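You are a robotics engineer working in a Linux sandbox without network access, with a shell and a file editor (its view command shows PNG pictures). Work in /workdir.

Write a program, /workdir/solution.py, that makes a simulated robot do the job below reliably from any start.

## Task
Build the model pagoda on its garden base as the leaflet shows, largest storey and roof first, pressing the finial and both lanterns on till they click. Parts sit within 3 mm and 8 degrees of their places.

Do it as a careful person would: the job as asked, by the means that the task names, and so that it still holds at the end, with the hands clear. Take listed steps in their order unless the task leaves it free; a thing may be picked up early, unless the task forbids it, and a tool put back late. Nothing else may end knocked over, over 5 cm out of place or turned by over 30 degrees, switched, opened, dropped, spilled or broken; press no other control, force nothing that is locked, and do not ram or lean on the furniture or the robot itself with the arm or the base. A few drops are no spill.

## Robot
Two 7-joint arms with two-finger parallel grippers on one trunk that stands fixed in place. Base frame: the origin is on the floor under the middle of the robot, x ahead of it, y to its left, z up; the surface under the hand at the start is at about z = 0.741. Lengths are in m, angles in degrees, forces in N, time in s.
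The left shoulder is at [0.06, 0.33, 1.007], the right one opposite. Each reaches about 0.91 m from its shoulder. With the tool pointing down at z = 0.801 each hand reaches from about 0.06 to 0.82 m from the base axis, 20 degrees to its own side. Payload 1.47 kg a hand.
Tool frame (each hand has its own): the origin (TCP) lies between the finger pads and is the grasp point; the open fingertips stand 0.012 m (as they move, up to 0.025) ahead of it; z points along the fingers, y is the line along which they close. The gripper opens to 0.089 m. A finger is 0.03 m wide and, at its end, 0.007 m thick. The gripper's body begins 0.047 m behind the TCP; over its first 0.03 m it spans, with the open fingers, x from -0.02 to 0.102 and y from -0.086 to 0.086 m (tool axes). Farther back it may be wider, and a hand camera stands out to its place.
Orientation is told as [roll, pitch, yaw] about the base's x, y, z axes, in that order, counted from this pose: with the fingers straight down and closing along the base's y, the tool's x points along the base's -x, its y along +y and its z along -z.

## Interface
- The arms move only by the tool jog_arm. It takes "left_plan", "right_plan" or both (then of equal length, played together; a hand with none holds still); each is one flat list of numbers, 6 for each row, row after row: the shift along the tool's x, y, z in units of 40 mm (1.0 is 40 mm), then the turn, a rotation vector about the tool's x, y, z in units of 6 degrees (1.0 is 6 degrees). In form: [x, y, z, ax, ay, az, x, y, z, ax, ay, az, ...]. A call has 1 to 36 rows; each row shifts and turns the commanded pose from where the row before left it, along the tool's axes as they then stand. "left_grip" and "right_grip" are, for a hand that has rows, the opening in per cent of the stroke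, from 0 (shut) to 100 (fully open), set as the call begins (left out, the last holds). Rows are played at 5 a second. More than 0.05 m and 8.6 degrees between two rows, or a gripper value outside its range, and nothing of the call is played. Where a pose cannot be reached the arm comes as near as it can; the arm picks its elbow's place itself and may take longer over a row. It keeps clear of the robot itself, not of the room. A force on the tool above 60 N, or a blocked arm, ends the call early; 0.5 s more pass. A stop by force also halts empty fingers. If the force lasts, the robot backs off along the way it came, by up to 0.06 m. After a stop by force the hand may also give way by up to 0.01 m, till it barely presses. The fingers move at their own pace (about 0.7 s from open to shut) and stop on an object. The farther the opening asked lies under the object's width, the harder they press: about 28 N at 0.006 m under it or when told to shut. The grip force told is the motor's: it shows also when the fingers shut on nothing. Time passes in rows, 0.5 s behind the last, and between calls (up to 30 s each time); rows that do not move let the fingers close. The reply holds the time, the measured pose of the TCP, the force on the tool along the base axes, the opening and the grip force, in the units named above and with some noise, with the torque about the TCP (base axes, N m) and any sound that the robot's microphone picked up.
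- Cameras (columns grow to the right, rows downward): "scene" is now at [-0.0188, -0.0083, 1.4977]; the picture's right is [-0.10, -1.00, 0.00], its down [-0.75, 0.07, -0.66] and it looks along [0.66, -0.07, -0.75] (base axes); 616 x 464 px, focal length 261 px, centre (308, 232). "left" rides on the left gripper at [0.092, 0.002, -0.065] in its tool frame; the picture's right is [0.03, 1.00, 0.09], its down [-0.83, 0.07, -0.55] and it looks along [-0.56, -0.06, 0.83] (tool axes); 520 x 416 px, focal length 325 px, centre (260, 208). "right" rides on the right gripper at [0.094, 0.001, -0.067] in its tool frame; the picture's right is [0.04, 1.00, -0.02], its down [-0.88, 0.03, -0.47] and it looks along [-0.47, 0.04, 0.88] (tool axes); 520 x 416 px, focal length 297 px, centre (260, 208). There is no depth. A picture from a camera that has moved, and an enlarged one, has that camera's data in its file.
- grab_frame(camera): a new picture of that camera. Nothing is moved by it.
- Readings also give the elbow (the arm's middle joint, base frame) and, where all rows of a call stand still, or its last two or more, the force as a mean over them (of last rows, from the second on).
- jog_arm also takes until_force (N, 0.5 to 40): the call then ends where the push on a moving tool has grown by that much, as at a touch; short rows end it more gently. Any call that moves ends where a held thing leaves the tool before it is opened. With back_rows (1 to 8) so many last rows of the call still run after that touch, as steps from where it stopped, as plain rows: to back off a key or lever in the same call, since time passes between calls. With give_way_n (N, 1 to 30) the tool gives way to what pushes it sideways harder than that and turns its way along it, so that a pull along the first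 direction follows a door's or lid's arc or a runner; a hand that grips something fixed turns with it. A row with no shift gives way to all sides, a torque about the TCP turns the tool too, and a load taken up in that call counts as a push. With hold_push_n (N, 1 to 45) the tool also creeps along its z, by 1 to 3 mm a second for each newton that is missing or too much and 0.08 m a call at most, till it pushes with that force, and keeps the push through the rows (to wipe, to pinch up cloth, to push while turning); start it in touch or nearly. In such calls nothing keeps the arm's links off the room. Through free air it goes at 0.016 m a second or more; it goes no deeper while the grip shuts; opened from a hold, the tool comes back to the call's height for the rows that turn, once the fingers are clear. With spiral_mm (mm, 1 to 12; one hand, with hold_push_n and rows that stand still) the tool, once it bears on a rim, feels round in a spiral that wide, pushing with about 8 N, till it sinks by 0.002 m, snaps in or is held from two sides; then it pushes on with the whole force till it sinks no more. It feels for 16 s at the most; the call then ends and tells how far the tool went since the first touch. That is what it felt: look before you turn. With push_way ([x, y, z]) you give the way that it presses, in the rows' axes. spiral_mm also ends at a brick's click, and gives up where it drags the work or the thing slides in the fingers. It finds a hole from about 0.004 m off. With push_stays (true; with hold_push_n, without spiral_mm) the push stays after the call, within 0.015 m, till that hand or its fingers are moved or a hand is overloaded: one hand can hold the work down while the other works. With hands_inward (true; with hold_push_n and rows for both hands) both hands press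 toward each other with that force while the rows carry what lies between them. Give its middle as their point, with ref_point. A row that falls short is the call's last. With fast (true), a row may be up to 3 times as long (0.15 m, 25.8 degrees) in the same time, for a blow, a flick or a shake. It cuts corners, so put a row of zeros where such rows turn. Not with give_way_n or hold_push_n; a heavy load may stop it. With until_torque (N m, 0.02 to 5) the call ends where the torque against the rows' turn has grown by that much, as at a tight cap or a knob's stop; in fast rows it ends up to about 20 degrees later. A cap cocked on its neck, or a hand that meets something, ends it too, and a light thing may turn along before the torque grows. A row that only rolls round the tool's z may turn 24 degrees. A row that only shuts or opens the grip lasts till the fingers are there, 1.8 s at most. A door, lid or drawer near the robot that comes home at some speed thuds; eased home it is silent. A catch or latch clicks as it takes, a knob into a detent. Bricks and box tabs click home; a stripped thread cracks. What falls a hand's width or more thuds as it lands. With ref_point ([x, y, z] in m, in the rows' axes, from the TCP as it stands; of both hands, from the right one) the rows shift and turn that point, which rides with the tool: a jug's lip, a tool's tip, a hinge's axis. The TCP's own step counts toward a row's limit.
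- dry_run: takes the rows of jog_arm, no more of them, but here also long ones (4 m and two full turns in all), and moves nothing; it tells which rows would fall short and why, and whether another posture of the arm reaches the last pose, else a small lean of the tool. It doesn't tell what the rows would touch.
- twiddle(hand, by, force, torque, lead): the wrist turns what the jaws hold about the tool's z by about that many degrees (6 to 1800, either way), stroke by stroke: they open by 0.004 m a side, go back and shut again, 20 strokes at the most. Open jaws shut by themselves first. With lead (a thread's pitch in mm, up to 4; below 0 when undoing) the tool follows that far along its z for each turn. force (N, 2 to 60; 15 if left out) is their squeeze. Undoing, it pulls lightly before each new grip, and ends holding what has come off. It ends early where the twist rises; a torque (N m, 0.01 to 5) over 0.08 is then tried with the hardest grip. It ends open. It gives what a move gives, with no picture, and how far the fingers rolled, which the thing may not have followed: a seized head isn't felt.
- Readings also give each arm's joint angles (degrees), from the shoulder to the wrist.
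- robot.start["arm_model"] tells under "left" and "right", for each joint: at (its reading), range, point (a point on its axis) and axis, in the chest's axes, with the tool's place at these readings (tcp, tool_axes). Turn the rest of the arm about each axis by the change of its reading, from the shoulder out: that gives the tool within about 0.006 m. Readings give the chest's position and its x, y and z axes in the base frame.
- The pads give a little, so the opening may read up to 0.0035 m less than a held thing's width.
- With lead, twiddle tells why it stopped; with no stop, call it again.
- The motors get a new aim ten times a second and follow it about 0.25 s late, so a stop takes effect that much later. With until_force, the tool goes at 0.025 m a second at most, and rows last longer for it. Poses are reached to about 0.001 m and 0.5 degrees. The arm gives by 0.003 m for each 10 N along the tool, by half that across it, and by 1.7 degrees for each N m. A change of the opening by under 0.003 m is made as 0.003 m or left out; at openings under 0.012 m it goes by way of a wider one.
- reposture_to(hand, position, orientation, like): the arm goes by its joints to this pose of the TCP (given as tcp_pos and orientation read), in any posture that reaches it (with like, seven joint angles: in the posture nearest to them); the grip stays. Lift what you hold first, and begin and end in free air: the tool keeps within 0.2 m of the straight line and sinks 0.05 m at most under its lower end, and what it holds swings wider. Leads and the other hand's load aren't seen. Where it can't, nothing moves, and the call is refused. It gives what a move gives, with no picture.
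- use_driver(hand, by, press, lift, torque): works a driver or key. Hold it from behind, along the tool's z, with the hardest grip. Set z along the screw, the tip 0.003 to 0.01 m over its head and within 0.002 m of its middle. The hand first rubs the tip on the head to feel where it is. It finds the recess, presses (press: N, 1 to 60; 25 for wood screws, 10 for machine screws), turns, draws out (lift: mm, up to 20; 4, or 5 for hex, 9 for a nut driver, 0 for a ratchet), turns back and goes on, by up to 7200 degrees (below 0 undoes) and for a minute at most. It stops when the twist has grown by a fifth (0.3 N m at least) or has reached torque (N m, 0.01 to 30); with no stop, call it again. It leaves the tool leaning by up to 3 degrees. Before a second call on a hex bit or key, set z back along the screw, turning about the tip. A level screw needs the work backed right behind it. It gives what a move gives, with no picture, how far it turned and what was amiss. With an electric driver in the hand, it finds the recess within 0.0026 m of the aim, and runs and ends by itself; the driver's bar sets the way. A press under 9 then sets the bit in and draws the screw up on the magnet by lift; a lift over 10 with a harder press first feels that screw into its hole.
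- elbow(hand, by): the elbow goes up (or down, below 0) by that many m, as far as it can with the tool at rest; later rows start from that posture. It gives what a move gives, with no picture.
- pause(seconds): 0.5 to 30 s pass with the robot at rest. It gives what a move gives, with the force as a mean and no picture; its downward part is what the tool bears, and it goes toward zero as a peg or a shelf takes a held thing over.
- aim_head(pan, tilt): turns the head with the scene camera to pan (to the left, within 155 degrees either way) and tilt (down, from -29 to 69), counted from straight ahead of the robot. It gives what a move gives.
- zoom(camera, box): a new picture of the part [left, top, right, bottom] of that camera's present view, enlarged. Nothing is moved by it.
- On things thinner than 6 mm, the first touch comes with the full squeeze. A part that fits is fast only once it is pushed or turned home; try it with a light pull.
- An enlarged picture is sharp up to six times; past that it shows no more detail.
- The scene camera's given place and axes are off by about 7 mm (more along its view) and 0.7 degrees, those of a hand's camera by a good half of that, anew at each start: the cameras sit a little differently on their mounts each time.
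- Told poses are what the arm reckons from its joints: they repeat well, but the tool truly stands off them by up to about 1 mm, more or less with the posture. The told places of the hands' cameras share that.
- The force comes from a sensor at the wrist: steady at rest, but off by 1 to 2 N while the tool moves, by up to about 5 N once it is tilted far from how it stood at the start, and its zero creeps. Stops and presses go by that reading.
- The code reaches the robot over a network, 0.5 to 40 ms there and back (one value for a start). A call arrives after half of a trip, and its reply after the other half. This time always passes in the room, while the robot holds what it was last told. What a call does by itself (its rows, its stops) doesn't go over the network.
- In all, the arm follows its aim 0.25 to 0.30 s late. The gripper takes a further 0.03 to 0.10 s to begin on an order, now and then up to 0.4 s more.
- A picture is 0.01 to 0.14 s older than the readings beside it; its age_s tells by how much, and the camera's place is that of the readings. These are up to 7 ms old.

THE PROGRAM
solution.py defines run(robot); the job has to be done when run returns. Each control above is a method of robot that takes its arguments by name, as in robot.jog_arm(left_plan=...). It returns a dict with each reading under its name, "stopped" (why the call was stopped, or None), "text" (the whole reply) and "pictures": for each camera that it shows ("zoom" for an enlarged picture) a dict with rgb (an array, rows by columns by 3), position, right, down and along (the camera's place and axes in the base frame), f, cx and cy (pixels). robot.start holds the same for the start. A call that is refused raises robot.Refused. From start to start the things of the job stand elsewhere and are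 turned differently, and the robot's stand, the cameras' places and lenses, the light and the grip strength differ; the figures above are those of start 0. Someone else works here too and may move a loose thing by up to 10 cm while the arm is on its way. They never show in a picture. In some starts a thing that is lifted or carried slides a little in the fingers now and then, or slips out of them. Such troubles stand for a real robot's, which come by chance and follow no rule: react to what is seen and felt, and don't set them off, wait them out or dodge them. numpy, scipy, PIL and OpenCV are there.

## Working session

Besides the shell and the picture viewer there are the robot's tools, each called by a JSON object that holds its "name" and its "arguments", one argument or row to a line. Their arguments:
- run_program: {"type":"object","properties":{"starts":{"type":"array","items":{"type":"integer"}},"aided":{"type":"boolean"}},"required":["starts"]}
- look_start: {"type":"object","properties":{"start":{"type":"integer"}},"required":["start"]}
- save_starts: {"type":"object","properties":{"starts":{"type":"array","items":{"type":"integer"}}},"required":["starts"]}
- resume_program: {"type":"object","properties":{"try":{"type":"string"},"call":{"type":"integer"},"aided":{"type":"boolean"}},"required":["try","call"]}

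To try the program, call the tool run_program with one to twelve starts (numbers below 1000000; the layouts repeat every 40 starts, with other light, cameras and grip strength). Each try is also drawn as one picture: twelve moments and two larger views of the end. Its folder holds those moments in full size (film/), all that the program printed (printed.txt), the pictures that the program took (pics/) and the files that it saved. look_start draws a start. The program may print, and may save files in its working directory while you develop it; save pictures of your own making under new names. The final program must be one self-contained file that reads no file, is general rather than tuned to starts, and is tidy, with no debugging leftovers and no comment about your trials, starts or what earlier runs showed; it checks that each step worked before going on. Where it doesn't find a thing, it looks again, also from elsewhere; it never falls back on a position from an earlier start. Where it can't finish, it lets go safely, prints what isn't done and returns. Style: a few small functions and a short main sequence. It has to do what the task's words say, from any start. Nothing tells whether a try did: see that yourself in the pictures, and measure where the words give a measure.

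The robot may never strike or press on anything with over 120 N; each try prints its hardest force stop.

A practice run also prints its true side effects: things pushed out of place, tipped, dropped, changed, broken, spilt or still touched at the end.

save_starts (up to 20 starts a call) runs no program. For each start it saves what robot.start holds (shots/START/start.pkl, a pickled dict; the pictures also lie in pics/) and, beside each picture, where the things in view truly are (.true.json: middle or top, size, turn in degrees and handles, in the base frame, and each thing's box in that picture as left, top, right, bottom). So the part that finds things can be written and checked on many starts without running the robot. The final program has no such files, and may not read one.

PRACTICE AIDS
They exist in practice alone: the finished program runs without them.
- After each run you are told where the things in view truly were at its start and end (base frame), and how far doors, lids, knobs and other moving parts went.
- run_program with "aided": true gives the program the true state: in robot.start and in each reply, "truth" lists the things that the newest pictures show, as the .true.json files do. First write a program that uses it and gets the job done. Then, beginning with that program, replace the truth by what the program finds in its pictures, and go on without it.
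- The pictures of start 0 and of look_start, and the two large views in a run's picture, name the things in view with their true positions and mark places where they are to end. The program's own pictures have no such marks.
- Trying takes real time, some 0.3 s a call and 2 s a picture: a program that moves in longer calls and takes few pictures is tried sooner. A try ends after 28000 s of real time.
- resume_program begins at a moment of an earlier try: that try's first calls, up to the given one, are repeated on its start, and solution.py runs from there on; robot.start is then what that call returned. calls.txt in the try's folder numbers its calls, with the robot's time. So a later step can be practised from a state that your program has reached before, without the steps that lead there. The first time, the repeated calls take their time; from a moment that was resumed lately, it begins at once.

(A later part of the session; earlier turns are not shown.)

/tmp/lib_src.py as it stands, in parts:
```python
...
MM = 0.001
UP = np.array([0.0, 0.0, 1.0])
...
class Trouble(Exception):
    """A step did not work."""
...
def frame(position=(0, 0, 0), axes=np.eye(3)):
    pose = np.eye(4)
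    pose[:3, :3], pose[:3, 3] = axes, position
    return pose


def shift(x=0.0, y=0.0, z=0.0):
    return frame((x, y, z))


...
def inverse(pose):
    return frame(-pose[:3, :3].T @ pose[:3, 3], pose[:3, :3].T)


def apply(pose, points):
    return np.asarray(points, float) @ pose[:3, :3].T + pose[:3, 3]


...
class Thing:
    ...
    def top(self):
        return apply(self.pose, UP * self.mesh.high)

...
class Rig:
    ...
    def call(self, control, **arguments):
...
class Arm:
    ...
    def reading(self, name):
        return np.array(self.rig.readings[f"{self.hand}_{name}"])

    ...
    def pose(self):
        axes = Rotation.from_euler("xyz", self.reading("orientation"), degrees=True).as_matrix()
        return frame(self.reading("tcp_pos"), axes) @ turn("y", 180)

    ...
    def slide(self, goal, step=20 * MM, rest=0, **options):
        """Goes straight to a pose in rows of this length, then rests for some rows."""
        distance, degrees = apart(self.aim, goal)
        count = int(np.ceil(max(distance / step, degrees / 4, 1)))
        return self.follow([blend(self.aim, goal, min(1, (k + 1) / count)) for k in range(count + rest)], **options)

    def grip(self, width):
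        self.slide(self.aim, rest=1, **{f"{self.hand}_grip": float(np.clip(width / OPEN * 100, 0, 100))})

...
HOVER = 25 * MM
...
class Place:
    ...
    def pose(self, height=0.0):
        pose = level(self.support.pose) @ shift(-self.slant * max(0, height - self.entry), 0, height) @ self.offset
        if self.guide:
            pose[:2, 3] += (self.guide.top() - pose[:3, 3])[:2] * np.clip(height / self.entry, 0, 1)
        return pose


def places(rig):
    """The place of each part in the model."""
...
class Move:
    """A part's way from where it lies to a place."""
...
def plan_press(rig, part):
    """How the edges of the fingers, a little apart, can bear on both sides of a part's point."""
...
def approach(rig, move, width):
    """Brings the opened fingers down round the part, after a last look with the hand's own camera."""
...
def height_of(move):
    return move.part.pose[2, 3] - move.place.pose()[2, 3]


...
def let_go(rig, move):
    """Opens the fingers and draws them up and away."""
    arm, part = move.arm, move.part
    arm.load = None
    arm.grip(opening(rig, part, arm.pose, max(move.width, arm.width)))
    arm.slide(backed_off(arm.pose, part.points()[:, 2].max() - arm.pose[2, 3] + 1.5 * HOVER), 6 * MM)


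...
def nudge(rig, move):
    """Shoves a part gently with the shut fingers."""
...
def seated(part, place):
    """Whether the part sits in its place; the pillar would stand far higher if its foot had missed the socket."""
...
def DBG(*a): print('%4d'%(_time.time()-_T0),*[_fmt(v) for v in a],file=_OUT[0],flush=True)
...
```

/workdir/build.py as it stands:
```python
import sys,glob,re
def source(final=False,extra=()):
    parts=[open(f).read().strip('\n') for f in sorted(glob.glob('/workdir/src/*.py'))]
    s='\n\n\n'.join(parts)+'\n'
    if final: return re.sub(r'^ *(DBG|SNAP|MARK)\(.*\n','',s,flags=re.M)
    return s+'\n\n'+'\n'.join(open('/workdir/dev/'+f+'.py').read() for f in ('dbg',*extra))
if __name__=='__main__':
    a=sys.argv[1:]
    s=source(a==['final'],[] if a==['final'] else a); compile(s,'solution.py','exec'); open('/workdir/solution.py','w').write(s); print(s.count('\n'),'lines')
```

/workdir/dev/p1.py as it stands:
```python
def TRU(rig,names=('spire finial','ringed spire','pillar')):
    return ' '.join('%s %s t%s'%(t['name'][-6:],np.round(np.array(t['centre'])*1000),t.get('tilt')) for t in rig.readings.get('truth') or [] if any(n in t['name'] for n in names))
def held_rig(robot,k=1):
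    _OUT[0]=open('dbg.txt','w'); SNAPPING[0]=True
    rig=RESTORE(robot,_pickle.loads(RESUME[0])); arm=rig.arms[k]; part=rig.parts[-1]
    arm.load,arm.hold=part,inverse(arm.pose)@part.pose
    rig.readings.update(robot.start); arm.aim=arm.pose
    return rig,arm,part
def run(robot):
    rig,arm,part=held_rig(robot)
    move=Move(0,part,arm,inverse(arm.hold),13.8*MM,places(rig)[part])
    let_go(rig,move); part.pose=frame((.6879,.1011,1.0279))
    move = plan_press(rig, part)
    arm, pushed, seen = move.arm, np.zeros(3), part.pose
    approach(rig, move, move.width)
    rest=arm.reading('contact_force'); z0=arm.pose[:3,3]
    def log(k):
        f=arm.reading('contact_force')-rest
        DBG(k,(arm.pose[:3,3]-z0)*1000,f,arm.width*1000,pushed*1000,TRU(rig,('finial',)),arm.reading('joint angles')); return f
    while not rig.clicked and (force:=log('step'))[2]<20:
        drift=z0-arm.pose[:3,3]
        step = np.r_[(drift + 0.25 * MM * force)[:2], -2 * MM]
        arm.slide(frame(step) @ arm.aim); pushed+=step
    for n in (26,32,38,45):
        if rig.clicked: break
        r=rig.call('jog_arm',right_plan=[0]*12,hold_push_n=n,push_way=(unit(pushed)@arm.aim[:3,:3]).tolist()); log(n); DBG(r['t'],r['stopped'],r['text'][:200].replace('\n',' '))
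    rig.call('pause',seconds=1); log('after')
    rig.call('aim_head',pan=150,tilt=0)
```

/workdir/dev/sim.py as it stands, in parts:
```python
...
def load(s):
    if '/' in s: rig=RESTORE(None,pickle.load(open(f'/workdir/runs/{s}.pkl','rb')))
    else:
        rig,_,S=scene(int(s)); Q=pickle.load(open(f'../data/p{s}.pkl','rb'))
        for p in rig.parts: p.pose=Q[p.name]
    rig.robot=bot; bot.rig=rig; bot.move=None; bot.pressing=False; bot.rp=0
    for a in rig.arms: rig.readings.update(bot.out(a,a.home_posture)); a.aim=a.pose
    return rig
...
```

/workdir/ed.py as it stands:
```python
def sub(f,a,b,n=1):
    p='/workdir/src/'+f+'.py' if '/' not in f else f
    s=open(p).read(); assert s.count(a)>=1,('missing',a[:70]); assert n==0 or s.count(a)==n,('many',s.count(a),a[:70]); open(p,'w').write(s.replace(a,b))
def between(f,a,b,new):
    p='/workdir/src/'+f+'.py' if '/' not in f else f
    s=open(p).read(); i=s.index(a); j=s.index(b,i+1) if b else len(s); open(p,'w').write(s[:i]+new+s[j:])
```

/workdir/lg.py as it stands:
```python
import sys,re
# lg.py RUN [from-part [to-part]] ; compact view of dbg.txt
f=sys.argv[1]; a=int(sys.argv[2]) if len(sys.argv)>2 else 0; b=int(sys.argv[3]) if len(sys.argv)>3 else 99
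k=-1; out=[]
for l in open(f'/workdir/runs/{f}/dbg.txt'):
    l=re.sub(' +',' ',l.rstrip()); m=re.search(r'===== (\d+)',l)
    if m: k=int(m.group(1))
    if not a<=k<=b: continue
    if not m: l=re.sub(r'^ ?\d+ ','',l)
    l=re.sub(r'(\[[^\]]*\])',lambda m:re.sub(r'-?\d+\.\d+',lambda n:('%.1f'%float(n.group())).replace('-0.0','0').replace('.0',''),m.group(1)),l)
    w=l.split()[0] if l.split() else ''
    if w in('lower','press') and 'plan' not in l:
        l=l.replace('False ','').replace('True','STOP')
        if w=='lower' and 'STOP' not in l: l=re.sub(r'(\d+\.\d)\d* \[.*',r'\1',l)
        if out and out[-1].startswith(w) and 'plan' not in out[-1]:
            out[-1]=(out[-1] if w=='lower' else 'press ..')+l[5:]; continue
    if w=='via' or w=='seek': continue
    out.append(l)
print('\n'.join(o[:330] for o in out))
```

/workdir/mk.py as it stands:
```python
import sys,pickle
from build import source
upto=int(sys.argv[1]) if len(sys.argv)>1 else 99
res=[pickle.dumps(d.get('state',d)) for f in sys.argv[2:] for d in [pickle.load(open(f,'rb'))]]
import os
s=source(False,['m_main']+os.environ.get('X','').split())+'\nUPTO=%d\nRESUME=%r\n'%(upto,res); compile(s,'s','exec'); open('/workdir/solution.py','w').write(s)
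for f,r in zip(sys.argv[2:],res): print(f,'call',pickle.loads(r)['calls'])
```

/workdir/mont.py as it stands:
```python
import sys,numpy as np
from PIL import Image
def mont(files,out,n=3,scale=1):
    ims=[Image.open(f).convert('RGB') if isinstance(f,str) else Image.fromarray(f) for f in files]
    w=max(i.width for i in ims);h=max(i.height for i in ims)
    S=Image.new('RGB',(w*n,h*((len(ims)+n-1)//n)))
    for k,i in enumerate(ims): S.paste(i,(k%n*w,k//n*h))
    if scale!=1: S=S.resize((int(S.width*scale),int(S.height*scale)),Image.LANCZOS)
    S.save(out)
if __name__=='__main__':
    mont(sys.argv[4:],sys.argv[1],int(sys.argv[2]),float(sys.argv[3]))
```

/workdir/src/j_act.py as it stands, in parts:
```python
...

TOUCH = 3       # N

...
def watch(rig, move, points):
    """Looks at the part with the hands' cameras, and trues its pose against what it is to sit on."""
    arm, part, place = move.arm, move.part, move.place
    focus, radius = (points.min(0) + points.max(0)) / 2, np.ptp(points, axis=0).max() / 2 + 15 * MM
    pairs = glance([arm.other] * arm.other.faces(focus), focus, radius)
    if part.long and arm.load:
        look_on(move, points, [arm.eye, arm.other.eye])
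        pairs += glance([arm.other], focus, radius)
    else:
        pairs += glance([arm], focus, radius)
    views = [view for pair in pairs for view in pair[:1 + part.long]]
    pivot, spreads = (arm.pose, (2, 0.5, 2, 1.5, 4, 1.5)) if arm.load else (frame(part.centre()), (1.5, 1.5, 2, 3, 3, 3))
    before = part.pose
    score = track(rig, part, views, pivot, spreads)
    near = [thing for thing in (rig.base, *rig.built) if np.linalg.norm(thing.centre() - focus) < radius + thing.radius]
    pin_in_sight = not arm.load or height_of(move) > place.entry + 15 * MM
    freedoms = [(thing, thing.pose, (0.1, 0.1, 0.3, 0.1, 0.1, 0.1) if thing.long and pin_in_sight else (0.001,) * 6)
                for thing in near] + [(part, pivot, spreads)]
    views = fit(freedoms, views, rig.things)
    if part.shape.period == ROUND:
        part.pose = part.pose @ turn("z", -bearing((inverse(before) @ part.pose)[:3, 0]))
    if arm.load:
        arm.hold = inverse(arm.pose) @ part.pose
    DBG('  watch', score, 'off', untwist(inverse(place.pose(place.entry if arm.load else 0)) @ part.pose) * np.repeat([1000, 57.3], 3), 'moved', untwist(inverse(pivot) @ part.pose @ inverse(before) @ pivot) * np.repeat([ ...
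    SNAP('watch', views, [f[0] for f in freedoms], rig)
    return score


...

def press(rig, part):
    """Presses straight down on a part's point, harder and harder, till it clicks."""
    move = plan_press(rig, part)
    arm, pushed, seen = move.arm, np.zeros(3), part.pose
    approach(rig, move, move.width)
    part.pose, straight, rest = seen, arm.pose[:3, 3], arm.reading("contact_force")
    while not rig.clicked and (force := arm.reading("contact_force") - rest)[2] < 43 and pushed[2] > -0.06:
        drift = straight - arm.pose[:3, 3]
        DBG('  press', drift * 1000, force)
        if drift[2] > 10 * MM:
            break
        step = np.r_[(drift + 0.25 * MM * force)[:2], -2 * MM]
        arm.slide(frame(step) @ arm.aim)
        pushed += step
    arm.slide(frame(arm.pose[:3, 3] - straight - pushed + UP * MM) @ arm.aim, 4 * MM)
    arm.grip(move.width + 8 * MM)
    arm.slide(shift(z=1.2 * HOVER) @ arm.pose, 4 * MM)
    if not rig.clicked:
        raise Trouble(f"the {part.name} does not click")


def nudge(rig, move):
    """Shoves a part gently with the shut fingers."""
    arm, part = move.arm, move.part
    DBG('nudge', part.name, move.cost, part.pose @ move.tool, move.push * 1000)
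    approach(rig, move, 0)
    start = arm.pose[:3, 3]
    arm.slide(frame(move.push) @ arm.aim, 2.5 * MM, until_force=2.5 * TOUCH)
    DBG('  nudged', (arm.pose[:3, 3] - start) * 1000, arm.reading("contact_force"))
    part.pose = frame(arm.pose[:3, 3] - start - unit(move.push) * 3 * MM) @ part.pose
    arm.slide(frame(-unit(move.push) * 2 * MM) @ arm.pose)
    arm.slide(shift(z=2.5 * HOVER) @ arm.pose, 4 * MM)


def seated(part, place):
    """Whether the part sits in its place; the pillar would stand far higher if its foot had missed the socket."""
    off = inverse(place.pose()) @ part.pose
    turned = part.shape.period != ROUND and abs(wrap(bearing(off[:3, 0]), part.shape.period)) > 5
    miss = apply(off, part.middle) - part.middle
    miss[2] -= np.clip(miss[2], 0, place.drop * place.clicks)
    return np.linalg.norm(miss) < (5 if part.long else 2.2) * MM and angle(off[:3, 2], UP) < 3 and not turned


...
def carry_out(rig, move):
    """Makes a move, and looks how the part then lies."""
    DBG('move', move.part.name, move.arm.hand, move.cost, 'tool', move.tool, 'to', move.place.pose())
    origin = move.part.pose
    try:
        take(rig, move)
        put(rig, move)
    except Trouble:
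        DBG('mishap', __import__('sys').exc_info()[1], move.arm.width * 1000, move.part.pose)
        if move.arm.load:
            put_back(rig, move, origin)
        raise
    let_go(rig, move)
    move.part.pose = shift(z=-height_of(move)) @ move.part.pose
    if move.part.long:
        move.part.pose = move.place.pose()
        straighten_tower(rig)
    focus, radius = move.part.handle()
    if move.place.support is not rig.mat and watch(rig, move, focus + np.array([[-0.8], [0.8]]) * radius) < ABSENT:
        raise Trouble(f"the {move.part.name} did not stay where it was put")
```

```bash
cd /workdir && cp -r src bak/src_11 && cat > /tmp/e.py <<'E'
from ed import *
between('j_act','def press(rig, part):','def nudge(','''def bear_down(rig, arm):
    """Pushes straight down, harder and harder, till there is a click or the push is firm; then eases off.
    The arm is springy: it is steered back as it drifts aside, and the last part of a firm push comes in one stroke,
    since the robot lets up soon after its tool lags far behind the aim."""
    straight, rest, pushed, stopped = arm.pose[:3, 3], arm.reading("contact_force"), np.zeros(3), None
    while not (rig.clicked or stopped):
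        drift, force = straight - arm.pose[:3, 3], arm.reading("contact_force") - rest
        DBG('  press', drift * 1000, force)
        if drift[2] > 10 * MM or force[2] > FIRM - 2 or pushed[2] < -45 * MM:
            break
        step = np.r_[0.8 * (drift + 0.25 * MM * force)[:2], -2 * MM]
        if pushed[2] < -35 * MM:
            step = pushed * (FIRM / max(force[2], 25) - 1)
        stopped = arm.slide(frame(step) @ arm.aim, 40 * MM)
        pushed += step
    if not stopped:
        arm.slide(frame(arm.pose[:3, 3] - straight - pushed) @ arm.aim, 4 * MM)
    for _ in range(5):
        arm.slide(shift(z=1.3 * MM) @ arm.aim)
        DBG('  eased', (straight - arm.pose[:3, 3]) * 1000, arm.reading("contact_force") - rest, arm.width * 1000)
        if (arm.reading("contact_force") - rest)[2] < 0.6:
            break


def press(rig, part):
    """Presses on a part's point till it clicks."""
    move, seen = plan_press(rig, part), part.pose
    approach(rig, move, move.width)
    part.pose = seen
    bear_down(rig, move.arm)
    move.arm.grip(move.width + 8 * MM)
    move.arm.slide(shift(z=1.2 * HOVER) @ move.arm.pose, 4 * MM)
    if not rig.clicked:
        raise Trouble(f"the {part.name} does not click")


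''')
sub('j_act','TOUCH = 3       # N','TOUCH, FIRM = 3, 46       # N')
sub('j_act','''    return np.linalg.norm(miss) < (5 if part.long else 2.2) * MM and angle''','''    leeway = (5, 5, 5 if part.long else 2.2) if place.guide else 2.2
    return np.linalg.norm(miss / leeway) < MM and angle''')
sub('j_act','''Whether the part sits in its place; the pillar would stand far higher if its foot had missed the socket.''','''Whether the part sits in its place; one with a guide would be far off if it had missed its hole or pin.''')
sub('j_act','''pin_in_sight = not arm.load or height_of(move) > place.entry + 15 * MM''','''pin_in_sight = arm.load and HOVER < place.entry < height_of(move) - 15 * MM''')
E
PYTHONPATH=. python3 /tmp/e.py; python3 lg.py 039_start31 14 16 | cut -c1-250 | head -70
```

```text
2069 ===== 14 spire block call 893 t 1110.800
inspect spire block 0.587 <650.0 -237.8 742.5 y60.1 t0.2>
plan spire block 3.484 [2.7 1] [3 2.9]
move spire block right 3.484 tool <0.0 0.7 31.1 y-90.0 t160.0> to <672.4 -3.0 964.9 y97.7 t0.0>
hover 0.485 <650.1 -237.7 742.7 y60.1 t0.2> <649.2 -237.2 804.5 y-30.0 t159.9>
down [0 -0.1 -0.9 -1.4 1.2 2.8]
gripped 23.538 23.700 16.4000 [-1.1 -0.2 -0.3]
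watch 0.593 off [1.6 1.1 24.5 0.3 -0.4 -0.2] moved [-1.1 -1.6 0.3 0.2 -0.1 0.3] support [0.4 0.3] tip [671.9 -2.1 1025.1]
watch 0.536 off [-0.5 -0.4 5.3 -0.4 0.3 -0.1] moved [-0.1 -0.1 -0.3 -0.1 0.2 -0.1] support [0.4 0.3] tip [671.9 -2.1 1025.1]
lower [0.9 -0.6] 9.1 [0.6 -1.6] 9.0 [0.8 -0.8] 9.9 [-0.3 0] 7.3
watch 0.381 off [-0.1 0.1 -0.3 0.1 0.2 -0.7] moved [-0.1 0.1 -0.3 0.1 -0.1 -0.6] support [0.1 0.1 0.2 0.5 0.3] tip [672 -2.7 1025.1]
2174 ===== 15 ringed spire call 941 t 1170.500
inspect ringed spire 0.592 <696.6 -423.2 742.1 y116.3 t0.1>
plan ringed spire 1.254 [inf 0.4] [1.2 1.2]
move ringed spire right 1.254 tool <4.6 8.0 47.8 y-120.0 t160.0> to <672.3 -3.1 976.4 y127.0 t0.0>
hover 0.503 <696.9 -423.2 742.6 y116.3 t0.1> <687.4 -422.3 831.3 y-3.6 t160.0>
down [-0.8 0.1 -0.2 0.4 -0.3 -1.2]
gripped 14.705 15.300 17.2000 [-1.5 -0.3 0]
watch 0.449 off [2.4 -0.4 24.7 -0.3 -0.6 -0.3] moved [-1.1 -1.1 -0.1 0.5 0 0.2] support [0.5 0.3] tip [672.4 -2.8 1025.1]
watch 0.432 off [0.1 -0.5 5.1 0.2 -0.2 -0.3] moved [0.1 -0.1 0.2 -0.1 -0.2 0] support [0.5 0.3] tip [672.4 -2.8 1025.1]
lower [-0.8 -0.9] 3.4
watch 0.360 off [-0.9 -0.7 0.2 0.1 0 -0.2] moved [-0.1 -0.2 0.2 0 0.2 0] support [0.1 0.1 0.5 0.1 0.5] tip [668.5 -3.9 1025.2]
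2274 ===== 16 finial call 988 t 1232.000
inspect finial 0.543 <787.4 -453.6 741.6 y8.3 t92.9>
plan finial 5.416 [inf 3.1] [1.3 1.3]
move finial right 5.416 tool <-23.5 -0.0 13.7 y180.0 t130.0> to <673.4 -3.4 1017.9 y6.8 t0.0>
hover 0.543 <787.5 -453.8 741.6 y8.3 t92.9> <772.8 -455.8 798.1 y8.1 t136.9>
down [0.2 0.6 -0.6 1.9 3.2 3.6]
gripped 13.683 13.600 16.7000 [-1.5 -0.4 -0.4]
watch 0.456 off [-0.4 2.2 25.5 2 0.3 0.1] moved [-0.1 1.8 -0.9 -1.3 0.1 1.5] support [0.4 0.2 0.4] tip [668.6 -4 1025.6]
watch 0.517 off [-0.3 -0.2 5.6 -0.5 0 0.1] moved [-0.3 0 -0.2 0.3 -0.1 -0.3] support [0.2 0.2 0.4] tip [668.6 -4 1025.6]
lower STOP [0.6 -0.1] 7.768 [-1.7 -0.6 0.4] STOP [0 0.7] 7.696 [-1.4 -0.4 1.3] STOP [-0.9 -0.2] 7.224 [-1.5 -0.6 1.9]
~~ 1034 jog_arm ringed spire [0. 2. 0.] 1
lower STOP [-0.3 -0.1] 7.199 [-1.4 -0.3 1.7]
watch 0.499 off [0 -1.4 9.1 -0.2 -5.8 0.1] moved [1.9 -0.6 1.5 0.3 -6.2 -0.1] support [0.2 0.2 0.4] tip [668.6 -4 1025.6]
watch 0.517 off [-0.5 0.1 5.3 -0.3 0.3 0.2] moved [0.2 -0.3 -0.1 0 0.3 -0.1] support [0.2 0.2 0.4] tip [668.6 -4 1025.6]
lower STOP [0.6 0.6] 7.490 [-1.6 -0.5 0.5] STOP [0.5 -0.1] 7.549 [-1.3 -0.6 0.4] STOP [0.8 0.2] 7.409 [-1.5 -0.4 1.7] STOP [-0.5 0.6] 7.631 [-1.6 -0.2 0.4] STOP [-1.5 1.1] 7.229 [-1.5 -0.6 0.1] STOP [1 0.2] 7.129 [-1.6 -0.5 0.4] STOP [1.3 -1] 7.230 [
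watch 0.523 off [0.8 -2.1 8.5 -0.7 -6.2 -0.3] moved [1.7 0.2 1.5 0.5 -6.1 -0.3] support [0.3 0.2 0.4] tip [668.6 -4 1025.6]
watch 0.519 off [0.5 0.1 5.5 -0.1 -0.1 0.1] moved [0.2 -0.1 -0.1 0.1 0.1 0] support [0.2 0.2 0.4] tip [668.6 -4 1025.6]
lower STOP [2 0.8] 7.657 [-1.3 -0.7 1.8] STOP [1.6 -0.4] 7.719 [-1.4 -0.4 1.6] STOP [3.9 1.3] 7.534 [-1.3 -0.7 1.8] STOP [3.8 2.2] 7.535 [-1.2 -0.8 1.5] STOP [1.7 1] 7.458 [-1.5 -0.7 1.7] STOP [1 0.3] 7.558 [-1.1 -1 1.9]
~~ 1084 jog_arm pagoda storey [1. 2. 0.] 1
lower STOP [1.2 -0.3] 7.475 [-1.3 -0.8 2] STOP [1.6 -1.4] 7.579 [-1.3 -0.6 1.6] STOP [2.2 -0.4] 7.337 [-1.3 -0.7 1.8]
~~ 1090 jog_arm spire block [2. 1. 0.] 1
lower STOP [4 -0.5] 7.397 [-1.5 -0.9 1.7]
mishap the finial does not go in 13.600 <672.0 -4.1 1033.8 y6.5 t0.2>
TROUBLE the finial does not go in
inspect finial 0.537 <782.8 -452.3 741.5 y9.1 t92.0>
base 0.508 [1.1 0 0 0 0 0.1]
presence scene left lantern 0.541
presence scene right lantern 0.476
presence scene stair 0.457
presence scene ringed spire 0.388
plan finial 5.402 [inf 3.2] [1.3 1.3]
move finial right 5.402 tool <-21.9 0.0 16.4 y180.0 t90.0> to <673.4 -3.4 1017.9 y36.8 t0.0>
hover 0.581 <783.3 -452.2 741.7 y9.2 t92.0> <765.6 -455.2 798.0 y8.9 t177.9>
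down [-0.3 0.2 0.7 3.3 2.2 4.4]
gripped 13.683 13.600 16.6000 [-1.2 -0.2 -0.1]
refused right <821.3 -176.6 980.5 y-65.6 t133.8> [-1.2 55.1 1.3 44 -0.4 78.9 -9.8] [-16.4 42.3 34.5 82.1 -2.4 19 73] reposture_to was refused: it found no way there; nothing moved
OTHER POSTURE [-1.2 55.1 1.3 44 -0.4 78.9 -9.8] [-16.4 42.3 34.5 82.1 -2.4 19 73] [4.6 37.5 7 80.4 35.2 22.9 49.5]
watch 0.482 off [-0.6 -1.5 25.8 -0.2 0.5 0] moved [-0.7 0.4 -0.2 0 0.4 -0.2] support [0.4 0.1 0.2] tip [667.5 -2.6 1025.6]
watch 0.510 off [-0.3 0.1 5.1 0.2 0.1 0] moved [-0.2 0 0 0 -0.2 0.1] support [0.4 0.1 0.3] tip [667.5 -2.6 1025.6]
lower STOP [0 0] 7.564 [-0.9 -0.2 0.4] STOP [0.4 0.4] 7.690 [-0.9 -0.4 2.3] STOP [-0.5 0.9] 7.710 [-0.8 -0.5 1.9] STOP [-0.9 0.1] 7.559 [-0.8 -0.6 2.2]
watch 0.520 off [-2.5 0.7 6.5 -0.2 0.4 0.1] moved [0 -0.6 0.3 0 0.1 -0.3] support [0.3 0.1 0.4] tip [667.5 -2.6 1025.6]
watch 0.483 off [-0.7 0.8 4.1 -0.2 0.2 0.1] moved [0 -0.1 0.1 0 -0.2 0] support [0.4 0.1 0.4] tip [667.5 -2.6 1025.6]
lower STOP [-1 1.2] 7.516 [-1 -0.1 0.3] STOP [1.2 -0.9] 7.827 [-0.8 -0.5 1.9] STOP [0.2 0.7] 7.528 [-0.8 -0.3 1.8]
~~ 1179 jog_arm spire block [-2. 0. 0.] 1
lower STOP [-0.1 2] 7.529 [-0.8 -0.5 2.1] STOP [-0.3 0.4] 7.455 [-0.9 -0.6 2] STOP [-1.5 -0.1] 7.569 [-0.9 -0.2 1.9] STOP [2 -2] 7.575 [-1 -0.3 1.8]
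watch 0.522 off [0.6 -1.6 8.8 0 -0.1 -0.1] moved [-0.1 0.6 0 0 -0.2 0.1] support [0.4 0.1 0.3] tip [667.5 -2.6 1025.6]
watch 0.491 off [0.5 0.6 5.9 0 -0.2 -0.1] moved [0.1 0 0.1 0 -0.1 -0.1] support [0.4 0.1 0.3] tip [667.5 -2.6 1025.6]
lower STOP [2 -0.4] 7.613 [-1.2 -0.1 1.7] STOP [0.7 0.2] 7.713 [-1.2 -0.1 0.2] STOP [0.5 -0.1] 7.737 [-1 -0.1 1.6] STOP [0.9 1.3] 7.646 [-1.1 -0.4 1.8] STOP [1.8 0.7] 7.613 [-1.2 -0.1 0.5] STOP [-0.7 1.3] 7.646 [-0.9 -0.5 1.7] STOP [-2.7 0.6] 7.513 [
```

```bash
cd /workdir && cat > dev/p3.py <<'E'
from lib import *
A=[]
for d in sorted(glob.glob('/workdir/runs/03[6-9]_*')):
    fs=sorted(glob.glob(d+'/s*_finial.pkl')); w=[f for f in fs if 'watch' in f]
    if not 2<len(w)<6: continue
    S=[pickle.load(open(f,'rb'))['state'] for f in (w[0],w[-1])]; S0=pickle.load(open(d+'/state16.pkl','rb')); s=S0['scale']*MM
    fin=apply(S[1]['poses'][-1],(0,0,6*s))
    e=[(fin-p)[:2]*1000 for p in (apply(S0['poses'][-2],(0,0,38.4*s)),apply(S0['poses'][-4],(0,0,263.9*s)),apply(S[0]['poses'][-4],(0,0,263.9*s)),apply(pickle.load(open(sorted(glob.glob(d+'/s*watch_ringedspire.pkl'))[-2],'rb'))['state']['poses'][-4],(0,0,263.9*s)))]
    A.append(np.linalg.norm(e,axis=1))
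A=np.array(A); print(len(A),'spire top | tip after spire | tip at finial watch | tip before spire'); print(np.sort(A,0)[-8:]); print(np.sqrt((A**2).mean(0)))
E
cd dev && python3 p3.py
```

```text
29 spire top | tip after spire | tip at finial watch | tip before spire
[[127.266 249.874 249.874 249.874]
 [144.192 250.13  250.13  250.13 ]
 [210.165 251.218 251.218 251.218]
 [213.091 251.26  251.26  251.26 ]
 [227.982 251.602 251.602 251.602]
 [229.932 251.717 251.717 251.717]
 [238.919 251.958 251.958 251.958]
 [249.227 252.449 252.449 252.449]]
[112.157 139.777 139.777 139.779]
```

```bash
cd /workdir && grep -n "def furnish" -A14 src/f_setup.py; sed -i "s/\['poses'\]\[-1\]/['poses'][20]/; s/\['poses'\]\[-2\]/['poses'][19]/; s/\['poses'\]\[-4\]/['poses'][17]/g" dev/p3.py; cd dev; python3 p3.py
```

```text
120:def furnish(rig, pose, scale):
121-    """Notes the garden base, what stands round it, and its parts, whose places are not known yet."""
122-    rig.desk = Thing("desk", surroundings(), 1.0, pose)
123-    rig.base = Thing("garden base", garden_base(), scale, pose)
124-    rig.mat = Thing("mat", cutting_mat(), scale, pose @ shift(MAT_MIDDLE * scale * MM))
125-    rig.holder = Thing("holder", holder(), scale, pose @ shift(36.3 * scale * MM, -388.3 * scale * MM))
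126-    rig.parts = [Thing(name, shape, scale) for name, shape in kit().items()]
127-    rig.leaflet = Thing("leaflet", leaflet(), 1.0, pose @ shift(0.103, -0.23, -0.003))
128-    rig.things = [rig.desk, rig.mat, rig.holder, rig.base, *rig.parts, rig.leaflet]
129-
130-
131-def find_leaflet(rig):
132-    """Notes just where the leaflet stands; in the view's hues alone its print does not show."""
133-    view, sheet = rig.head.whole(), rig.leaflet
134-    view.rgb = np.uint8(view.rgb / (view.rgb.max(2, keepdims=True) + 1.0) * min(view.white.max(), 255))
29 spire top | tip after spire | tip at finial watch | tip before spire
[[0.563 0.567 0.548 1.081]
 [0.617 0.575 0.575 1.257]
 [0.625 0.579 0.578 1.325]
 [0.722 0.587 0.626 1.391]
 [0.728 0.597 0.719 1.435]
 [0.81  0.665 0.791 1.514]
 [0.875 0.886 0.887 1.875]
 [1.694 1.284 0.982 4.05 ]]
[0.546 0.504 0.487 1.137]
```

```bash
cd /workdir && cat > /tmp/e.py <<'E'
from ed import *
sub('j_act','''pin_in_sight = arm.load and HOVER < place.entry < height_of(move) - 15 * MM''','''pin_in_sight = arm.load and height_of(move) > place.entry + 15 * MM''')
sub('j_act','''        raise Trouble(f"the {move.part.name} did not stay where it was put")
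''','''        raise Trouble(f"the {move.part.name} did not stay where it was put")
    if (pin := move.place.guide) and pin.long and seated(move.part, move.place):
        pin.pose = frame((move.part.top() - pin.top()) * (1, 1, 0)) @ pin.pose
''')
s=open('dev/p1.py').read()
s=s[:s.index('def run')]+'''def run(robot):
    rig,arm,part=held_rig(robot)
    move=Move(0,part,arm,inverse(arm.hold),13.8*MM,places(rig)[part])
    let_go(rig,move); part.pose=frame((.6879,.1011,1.0279))
    for k in range(2):
        rig.clicked=False
        try: press(rig,part)
        except Trouble as e: DBG(e)
        DBG(TRU(rig))
    rig.call('aim_head',pan=150,tilt=0)
'''
open('dev/p1.py','w').write(s)
E
PYTHONPATH=. python3 /tmp/e.py; X=p1 python3 mk.py 99 runs/039_start2/s093_watch_finial.pkl
```

```text
runs/039_start2/s093_watch_finial.pkl call 1078
```

{"name": "resume_program", "arguments": {
  "try": "039_start2",
  "call": 1078,
  "aided": true
}}

```text
start 2: the program ran to its end; ended at 1433 s after 77 calls; force stops 0; side effects: none; picture: runs/043_start2/film.png
truly, at the start (base frame, m): pagoda storey middle [0.591, -0.101, 0.769], turned -170.0 degrees; pagoda roof middle [0.661, 0.378, 0.759], turned 97.0 degrees; pagoda storey middle [0.6, -0.268, 0.765], turned -175.0 degrees; pagoda roof middle [0.526, 0.426, 0.759], turned 146.0 degrees; pagoda storey middle [0.601, -0.016, 0.765], turned 8.0 degrees; pagoda roof middle [0.685, 0.245, 0.759], turned -86.0 degrees; pagoda storey middle [0.619, -0.191, 0.765], turned -75.0 degrees; pagoda roof middle [0.552, 0.282, 0.759], turned 11.0 degrees; pagoda storey middle [0.678, -0.029, 0.765], turned 161.0 degrees; pagoda roof middle [0.683, 0.533, 0.759], turned 86.0 degrees; heart pillar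 middle [0.766, -0.291, 0.884], turned -29.0 degrees; spire block middle [0.656, -0.108, 0.755], turned -131.0 degrees; ringed spire middle [0.763, -0.23, 0.769], turned -52.0 degrees; stone stair middle [0.675, -0.167, 0.756], turned -26.0 degrees; spire finial middle [0.802, -0.368, 0.748], turned 88.0 degrees; stone lantern middle [0.77, -0.111, 0.759], turned -44.0 degrees
truly, at the end (base frame, m): pagoda roof middle [0.686, 0.101, 0.818], turned 96.0 degrees; pagoda roof middle [0.686, 0.101, 0.856], turned 96.0 degrees; pagoda roof middle [0.686, 0.101, 0.894], turned -84.0 degrees; pagoda roof middle [0.687, 0.101, 0.933], turned 6.0 degrees; pagoda roof middle [0.687, 0.101, 0.971], turned -84.0 degrees; heart pillar middle [0.686, 0.101, 0.898], turned 14.0 degrees; spire block middle [0.687, 0.101, 0.978], turned -84.0 degrees; ringed spire middle [0.686, 0.1, 1.004], turned -27.0 degrees; stone stair middle [0.638, 0.096, 0.766], turned -84.0 degrees; spire finial middle [0.686, 0.1, 1.038], turned -104.0 degrees; garden base middle [0.665, 0.099, 0.764], turned -84.0 degrees; green craft board middle [0.645, 0.097, 0.76], turned -84.0 degrees; calculator plus button middle [0.788, 0.223, 0.757], slid to -0.0 (shut 0.0, open 0.002); calculator minus button middle [0.813, 0.225, 0.757], slid to -0.0 (shut 0.0, open 0.002); calculator times button middle [0.838, 0.228, 0.757], slid to -0.0 (shut 0.0, open 0.002); shop receipt middle [0.857, 0.135, 0.742], its own corners [[0.793, 0.154, 0.741], [0.803, 0.095, 0.741], [0.921, 0.116, 0.741], [0.911, 0.175, 0.742]], 100% lying open
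truly, parts that move: calculator minus button slides from 0 (shut) to 2 (open) mm: -0 at the start, -0 to -0 on the way, -0 at the end; wind-up radio crank turns from 0 (shut) to 360 (open) degrees: -0 at the start, -0 to -0 on the way, -0 at the end; calculator times button slides from 0 (shut) to 2 (open) mm: -0 at the start, -0 to -0 on the way, -0 at the end; calculator plus button slides from 0 (shut) to 2 (open) mm: -0 at the start, -0 to -0 on the way, -0 at the end
```

```bash
cd /workdir; cat runs/043_start2/dbg.txt | cut -c1-200 | awk '/  press \[/{n++; if(n%4&&n<17)next} /press plan/{n=0} 1'
```

```text
  14   press plan 1 [30 90 0] 0.297
  32   hover 0.350 <688.0 101.3 1028.1 y-0.0 t0.0> <677.1 94.7 1102.5 y-122.9 t90.0>
  34   down [0.50 -0.12 -0.16 -3.23 0.07 -0.01]
  40   press [0.10 0.20 3.50] [0.00 -0.10 3.60]
  54   press [0.60 0.40 4.30] [0.00 -0.20 10.10]
  70   press [0.30 0.10 4.90] [0.10 -0.20 16.90]
  84   press [0.20 0.10 5.70] [-0.20 -0.10 23.30]
  87   press [0.50 0.10 5.80] [0.00 -0.30 25.10]
  90   press [-0.10 0.10 5.90] [-0.30 -0.30 26.50]
  93   press [0.20 0.00 6.10] [-0.20 -0.30 28.20]
 100    !! 1115 jog_arm [[heard snap]] stopped in row 1 (right hand): the arm was blocked; the commanded pose is now the measured one
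 100    ~~ 1115 jog_arm spire finial [ 1.  0. -2.] 1
 107   eased [-0.80 1.40 5.40] [0.20 -0.20 0.70] 5.600
 112    ~~ 1117 jog_arm spire finial [-2. -1.  0.] 1
 112   eased [-0.40 0.40 3.70] [0.00 -0.40 4.20] 1.600
 114   eased [-0.50 0.50 3.20] [-0.10 -0.30 3.60] 0.000
 117   eased [-0.50 0.50 3.20] [0.00 -0.40 2.50] 0.000
 119   eased [-0.50 0.50 3.10] [-0.20 -0.40 1.50] 0.000
 124    ~~ 1121 jog_arm pagoda roof [0. 2. 1.] pagoda roof [0. 2. 1.] pagoda roof [-1.  3.  0.] pagoda roof [-1.  4.  0.] 8
 128    ~~ 1122 jog_arm pagoda roof [ 0. -2. -1.] pagoda roof [ 0. -2. -1.] pagoda roof [ 1. -3.  0.] pagoda roof [ 1. -4.  0.] 8
 128 pillar [686. 101. 898.] t0  spire [ 686.  100. 1004.] t0 finial [ 686.  100. 1038.] t0
 128   press plan 1 [30 90 0] 0.297
 131   hover 0.376 <687.0 100.2 1027.0 y-0.0 t0.0> <676.8 95.0 1102.6 y-168.2 t89.9>
 133   down [0.62 0.43 -0.30 -3.19 1.44 -0.59]
 138   press [0.00 -0.20 4.00] [-0.10 0.10 3.80]
 151   press [0.00 0.10 4.70] [-0.20 -0.10 9.50]
 163   press [0.10 -0.40 5.20] [0.20 0.00 17.10]
 175    ~~ 1143 jog_arm spire finial [2. 0. 0.] 1
 175   press [-0.30 0.30 5.80] [-0.20 0.00 23.10]
 178   press [0.00 0.30 6.00] [-0.20 -0.20 25.30]
 182   press [0.10 0.30 5.90] [0.00 -0.10 26.90]
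 185   press [-0.20 -0.10 6.00] [-0.10 -0.20 28.50]
 191    !! 1147 jog_arm [] stopped in row 1 (right hand): the arm was blocked; the commanded pose is now the measured one
 191    ~~ 1147 jog_arm ringed spire [2. 1. 0.] 1
 194   eased [-0.50 -0.20 3.40] [-0.20 -0.20 4.50] 2.800
 198   eased [-0.30 -0.10 2.80] [-0.30 -0.20 4.10] 2.000
 201   eased [-0.60 0.00 2.20] [-0.20 -0.10 3.70] 0.000
 204   eased [-0.60 0.10 2.10] [-0.10 -0.10 2.50] 0.000
 208   eased [-0.60 0.20 2.00] [0.00 0.00 1.40] 0.000
 212    ~~ 1153 jog_arm pagoda roof [0. 2. 1.] pagoda roof [0. 2. 1.] pagoda roof [0. 3. 0.] pagoda roof [-1.  4.  0.] 8
 216    ~~ 1154 jog_arm pagoda roof [ 0. -2. -1.] pagoda roof [ 0. -2. -1.] pagoda roof [ 0. -3.  0.] pagoda roof [ 1. -4.  0.] 8
 216 the finial does not click
 216 pillar [686. 101. 898.] t0  spire [ 686.  100. 1004.] t0 finial [ 686.  100. 1038.] t0
```

```bash
cd /workdir && cat > /tmp/e.py <<'E'
from ed import *
between('j_act','    if not stopped:\n        arm.slide(frame(arm.pose[:3, 3] - straight','def nudge(','''    if not stopped:
        arm.slide(frame(arm.pose[:3, 3] - straight - pushed + UP * 2 * MM) @ arm.aim, 4 * MM)


def press(rig, part):
    """Presses on a part's point till it clicks. Fingers that have shut over the point stay shut, so as not to drag it."""
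    move, seen = plan_press(rig, part), part.pose
    approach(rig, move, move.width)
    arm, part.pose = move.arm, seen
    bear_down(rig, arm)
    DBG('  eased', arm.reading("contact_force"), arm.width * 1000)
    if arm.width > 3 * MM:
        arm.grip(move.width + 8 * MM)
    arm.slide(shift(z=1.3 * HOVER) @ arm.pose, 4 * MM)
    if not rig.clicked:
        raise Trouble(f"the {part.name} does not click")


''')
E
PYTHONPATH=. python3 /tmp/e.py; cat dev/sim.py dev/s2.sh dev/l4.py; python3 lg.py 039_start18 4 4 | cut -c1-200 | head -30
```

```text
# kinematic rehearsal: perfect sight, no physics.  python3 sim.py LAYOUT|RUN/state00 ...
import warnings; warnings.simplefilter("ignore")
import lib,os
from t7 import *
G=lib.__dict__
class Bot:
    class Refused(Exception): pass
    n=0
    def out(s,arm,q,width=None):
        T=arm.kinematics.chain([q])[2][0]; h=arm.hand; s.n+=1
        r={h+'_tcp_pos':T[:3,3],h+'_orientation':Rotation.from_matrix((T@turn('y',180))[:3,:3]).as_euler('xyz',degrees=True),h+'_joint angles':np.array(q),'stopped':None,'t':0}
        if width is not None: r[h+'_width']=width
        return r
    def reposture_to(s,hand,position,orientation,like): s.rp+=1; return s.out(s.rig.arms[HANDS.index(hand)],like)
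    def jog_arm(s,**a):
        arm=[x for x in s.rig.arms if x.hand+'_plan' in a][0]; T=arm.aim; q=arm.reading('joint angles')
        rows=np.reshape(a[arm.hand+'_plan'],(-1,6))*np.repeat([.04,np.radians(6)],3)
        for r in rows: T=T@twist(r)
        Q,ok=arm.kinematics.solve([T],q)
        if not ok[0]: print('   ROW FALLS SHORT',arm.hand,Q[0].round())
        w=a.get(arm.hand+'_grip'); w=None if w is None else w/100*OPEN
        if w is not None and s.move and s.move.arm is arm and abs(w-max(0,s.move.width-.007))<1e-5: w=s.move.width
        r=s.out(arm,Q[0],w)
        if s.pressing and len(rows)==1: r['heard']='snap'
        return r
    def aim_head(s,**a): return dict(t=0)
    pause=aim_head
bot=Bot()
class V:
    def __init__(s,p): s.pose=p
Camera.whole=lambda c: V([a.pose@a.mount for a in c.rig.arms if a.camera is c][0] if c.name!='scene' else np.eye(4))
Camera.close_up=lambda c,w,*a:w
for n in ('settle','track','certainty','watch'): G[n]=lambda *a,**k:0.5
G['guess']=lambda rig,part,*a,**k:(0.5,part.pose)
for n in ('check_neighbours','check_model'): G[n]=lambda *a:None
_co,_pr,_va=carry_out,press,vantage
f=lambda T:'h%.0f t%.0f'%(bearing(np.cross(UP,T[:3,1])),np.degrees(np.arctan2(T[2,0],-T[2,2])))
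def co(rig,m):
    bot.move=m; a,b=m.part.pose@m.tool,m.place.pose()@m.tool; mat=m.place.support is rig.mat
    if m.cost>float(os.environ.get('C',3.5)) or mat: print('  %s %s c%.1f w%.0f %s>%s %s'%(m.part.name,m.arm.hand[0],m.cost,m.width*1e3,f(a),f(b),'(mat)'*mat))
    _co(rig,m)
def pr(rig,part):
    bot.pressing=True; bot.move=None
    try: _pr(rig,part)
    finally: bot.pressing=False
G['carry_out'],G['press']=co,pr
_D=DBG
def D(*a):
    if 'TROUBLE' in str(a[0]) or a[0] in('boxed in','nudge') or os.environ.get('V'): print('  ',*[lib._fmt(v) for v in a])
G['DBG']=D
def load(s):
    if '/' in s: rig=RESTORE(None,pickle.load(open(f'/workdir/runs/{s}.pkl','rb')))
    else:
        rig,_,S=scene(int(s)); Q=pickle.load(open(f'../data/p{s}.pkl','rb'))
        for p in rig.parts: p.pose=Q[p.name]
    rig.robot=bot; bot.rig=rig; bot.move=None; bot.pressing=False; bot.rp=0
    for a in rig.arms: rig.readings.update(bot.out(a,a.home_posture)); a.aim=a.pose
    return rig
if __name__=='__main__':
  for s in sys.argv[1:]:
    rig=load(s); print('layout',s); t=time.time()
    if not rig.built: clear_site(rig)
    for part,place in places(rig).items():
        if part in rig.built: continue
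        try:
            if not any(w in part.name for w in os.environ.get('P','').split(',')):
                for a in rig.arms: rig.readings.update(bot.out(a,a.home_posture)); a.aim=a.pose
                part.pose=place.pose(); rig.built.append(part); continue
            G['mount'](rig,part,0)
        except Trouble as e:
            print('  FAILED',part.name,e); part.pose=place.pose(); rig.built.append(part)
            for a in rig.arms: a.load=None; rig.readings.update(bot.out(a,a.home_posture)); a.aim=a.pose
    print('  repostures',bot.rp,'time %.0f'%(time.time()-t),flush=True)
export OMP_NUM_THREADS=1 OPENBLAS_NUM_THREADS=1; cd /workdir/dev
(python3 sim.py $1 > /tmp/a.txt 2>&1 & python3 sim.py $2 > /tmp/b.txt 2>&1; wait); cat /tmp/a.txt /tmp/b.txt | uniq -c | sed 's/^ *1 //' | tr -s ' ' | cut -c1-150
from lib import *
def test(fs,names,thorough):
    V=[]
    for f in fs: rig,v=snap(f); V+=v
    P=[p for p in rig.parts if p.name in names]
    for p in P: p.pose=None
    search(rig,P,V,thorough); DBG(fs,[p.pose for p in P])
test(['039_start18/s046'],['roof 1'],False)
test(['038_start7/s047'],['roof 3'],False)
test(['038_start7/s047','038_start7/s048'],['roof 3'],True)
1575 ===== 4 roof 1 call 548 t 815.100
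inspect roof 1 0.622 <646.4 357.2 744.0 y14.6 t0.1>
plan roof 1 0.738 [0.7 inf] [0.7 1.5]
move roof 1 left 0.738 tool <0.0 0.0 33.4 y0.0 t180.0> to <646.7 95.1 802.8 y4.5 t0.0>
hover 0.503 <646.5 357.3 743.8 y14.7 t0.1> <646.3 356.6 815.2 y14.7 t179.9>
down [0.5 -0.5 -0.2 1 -0.5 -0.7]
gripped 53.555 53.700 27.6000 [-0.9 0.4 0]
!! 577 reposture_to [[heard thud]] stopped (left hand): the held thing left the tool; the commanded pose is now the measured one
~~ 578 reposture_to pagoda roof [-1. 0. -3.] 1
mishap the fingers do not hold the roof 1 as they should 46.200 <646.8 94.5 833.7 y4.6 t0.2>
TROUBLE the fingers do not hold the roof 1 as they should
askew [[0.1 <646.9 95.6 803.7 y4.8 t1.4>] [0.1 <627.5 56.2 770 y60.3 t1.7>] [0.2 <644 103.6 777.9 y8.4 t22.2>] [0.1 <639.2 89.6 749.3 y91.3 t32.3>]]
inspect roof 1 0.156 <644.0 103.6 777.9 y8.4 t22.2>
survey [roof 1] missing [roof 1]
askew roof 1 0.341 <518.7 299.7 743.0 y7.4 t13.1>
askew roof 1 0.319 <520.7 298.7 736.6 y4.6 t10.7>
askew roof 1 0.125 <551.0 206.6 733.5 y14.0 t33.0>
askew roof 1 0.151 <558.3 201.4 737.1 y16.7 t29.1>
askew roof 1 0.105 <557.1 211.2 728.5 y26.3 t27.7>
askew roof 1 0.105 <647.0 97.4 775.0 y9.2 t13.1>
survey [roof 1] missing [roof 1]
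askew roof 1 0.347 <521.5 299.1 744.6 y4.6 t4.7>
askew roof 1 0.327 <520.3 297.2 735.4 y4.4 t14.4>
askew roof 1 0.180 <791.9 246.2 724.3 y2.8 t21.5>
askew roof 1 0.147 <554.8 200.3 735.3 y9.3 t40.5>
askew roof 1 0.128 <542.9 212.1 734.8 y9.8 t35.6>
askew roof 1 0.106 <553.7 211.1 731.8 y26.1 t32.7>
survey [roof 1] missing [roof 1]
TROUBLE the roof 1 is not to be found
survey [roof 1] missing [roof 1]
```

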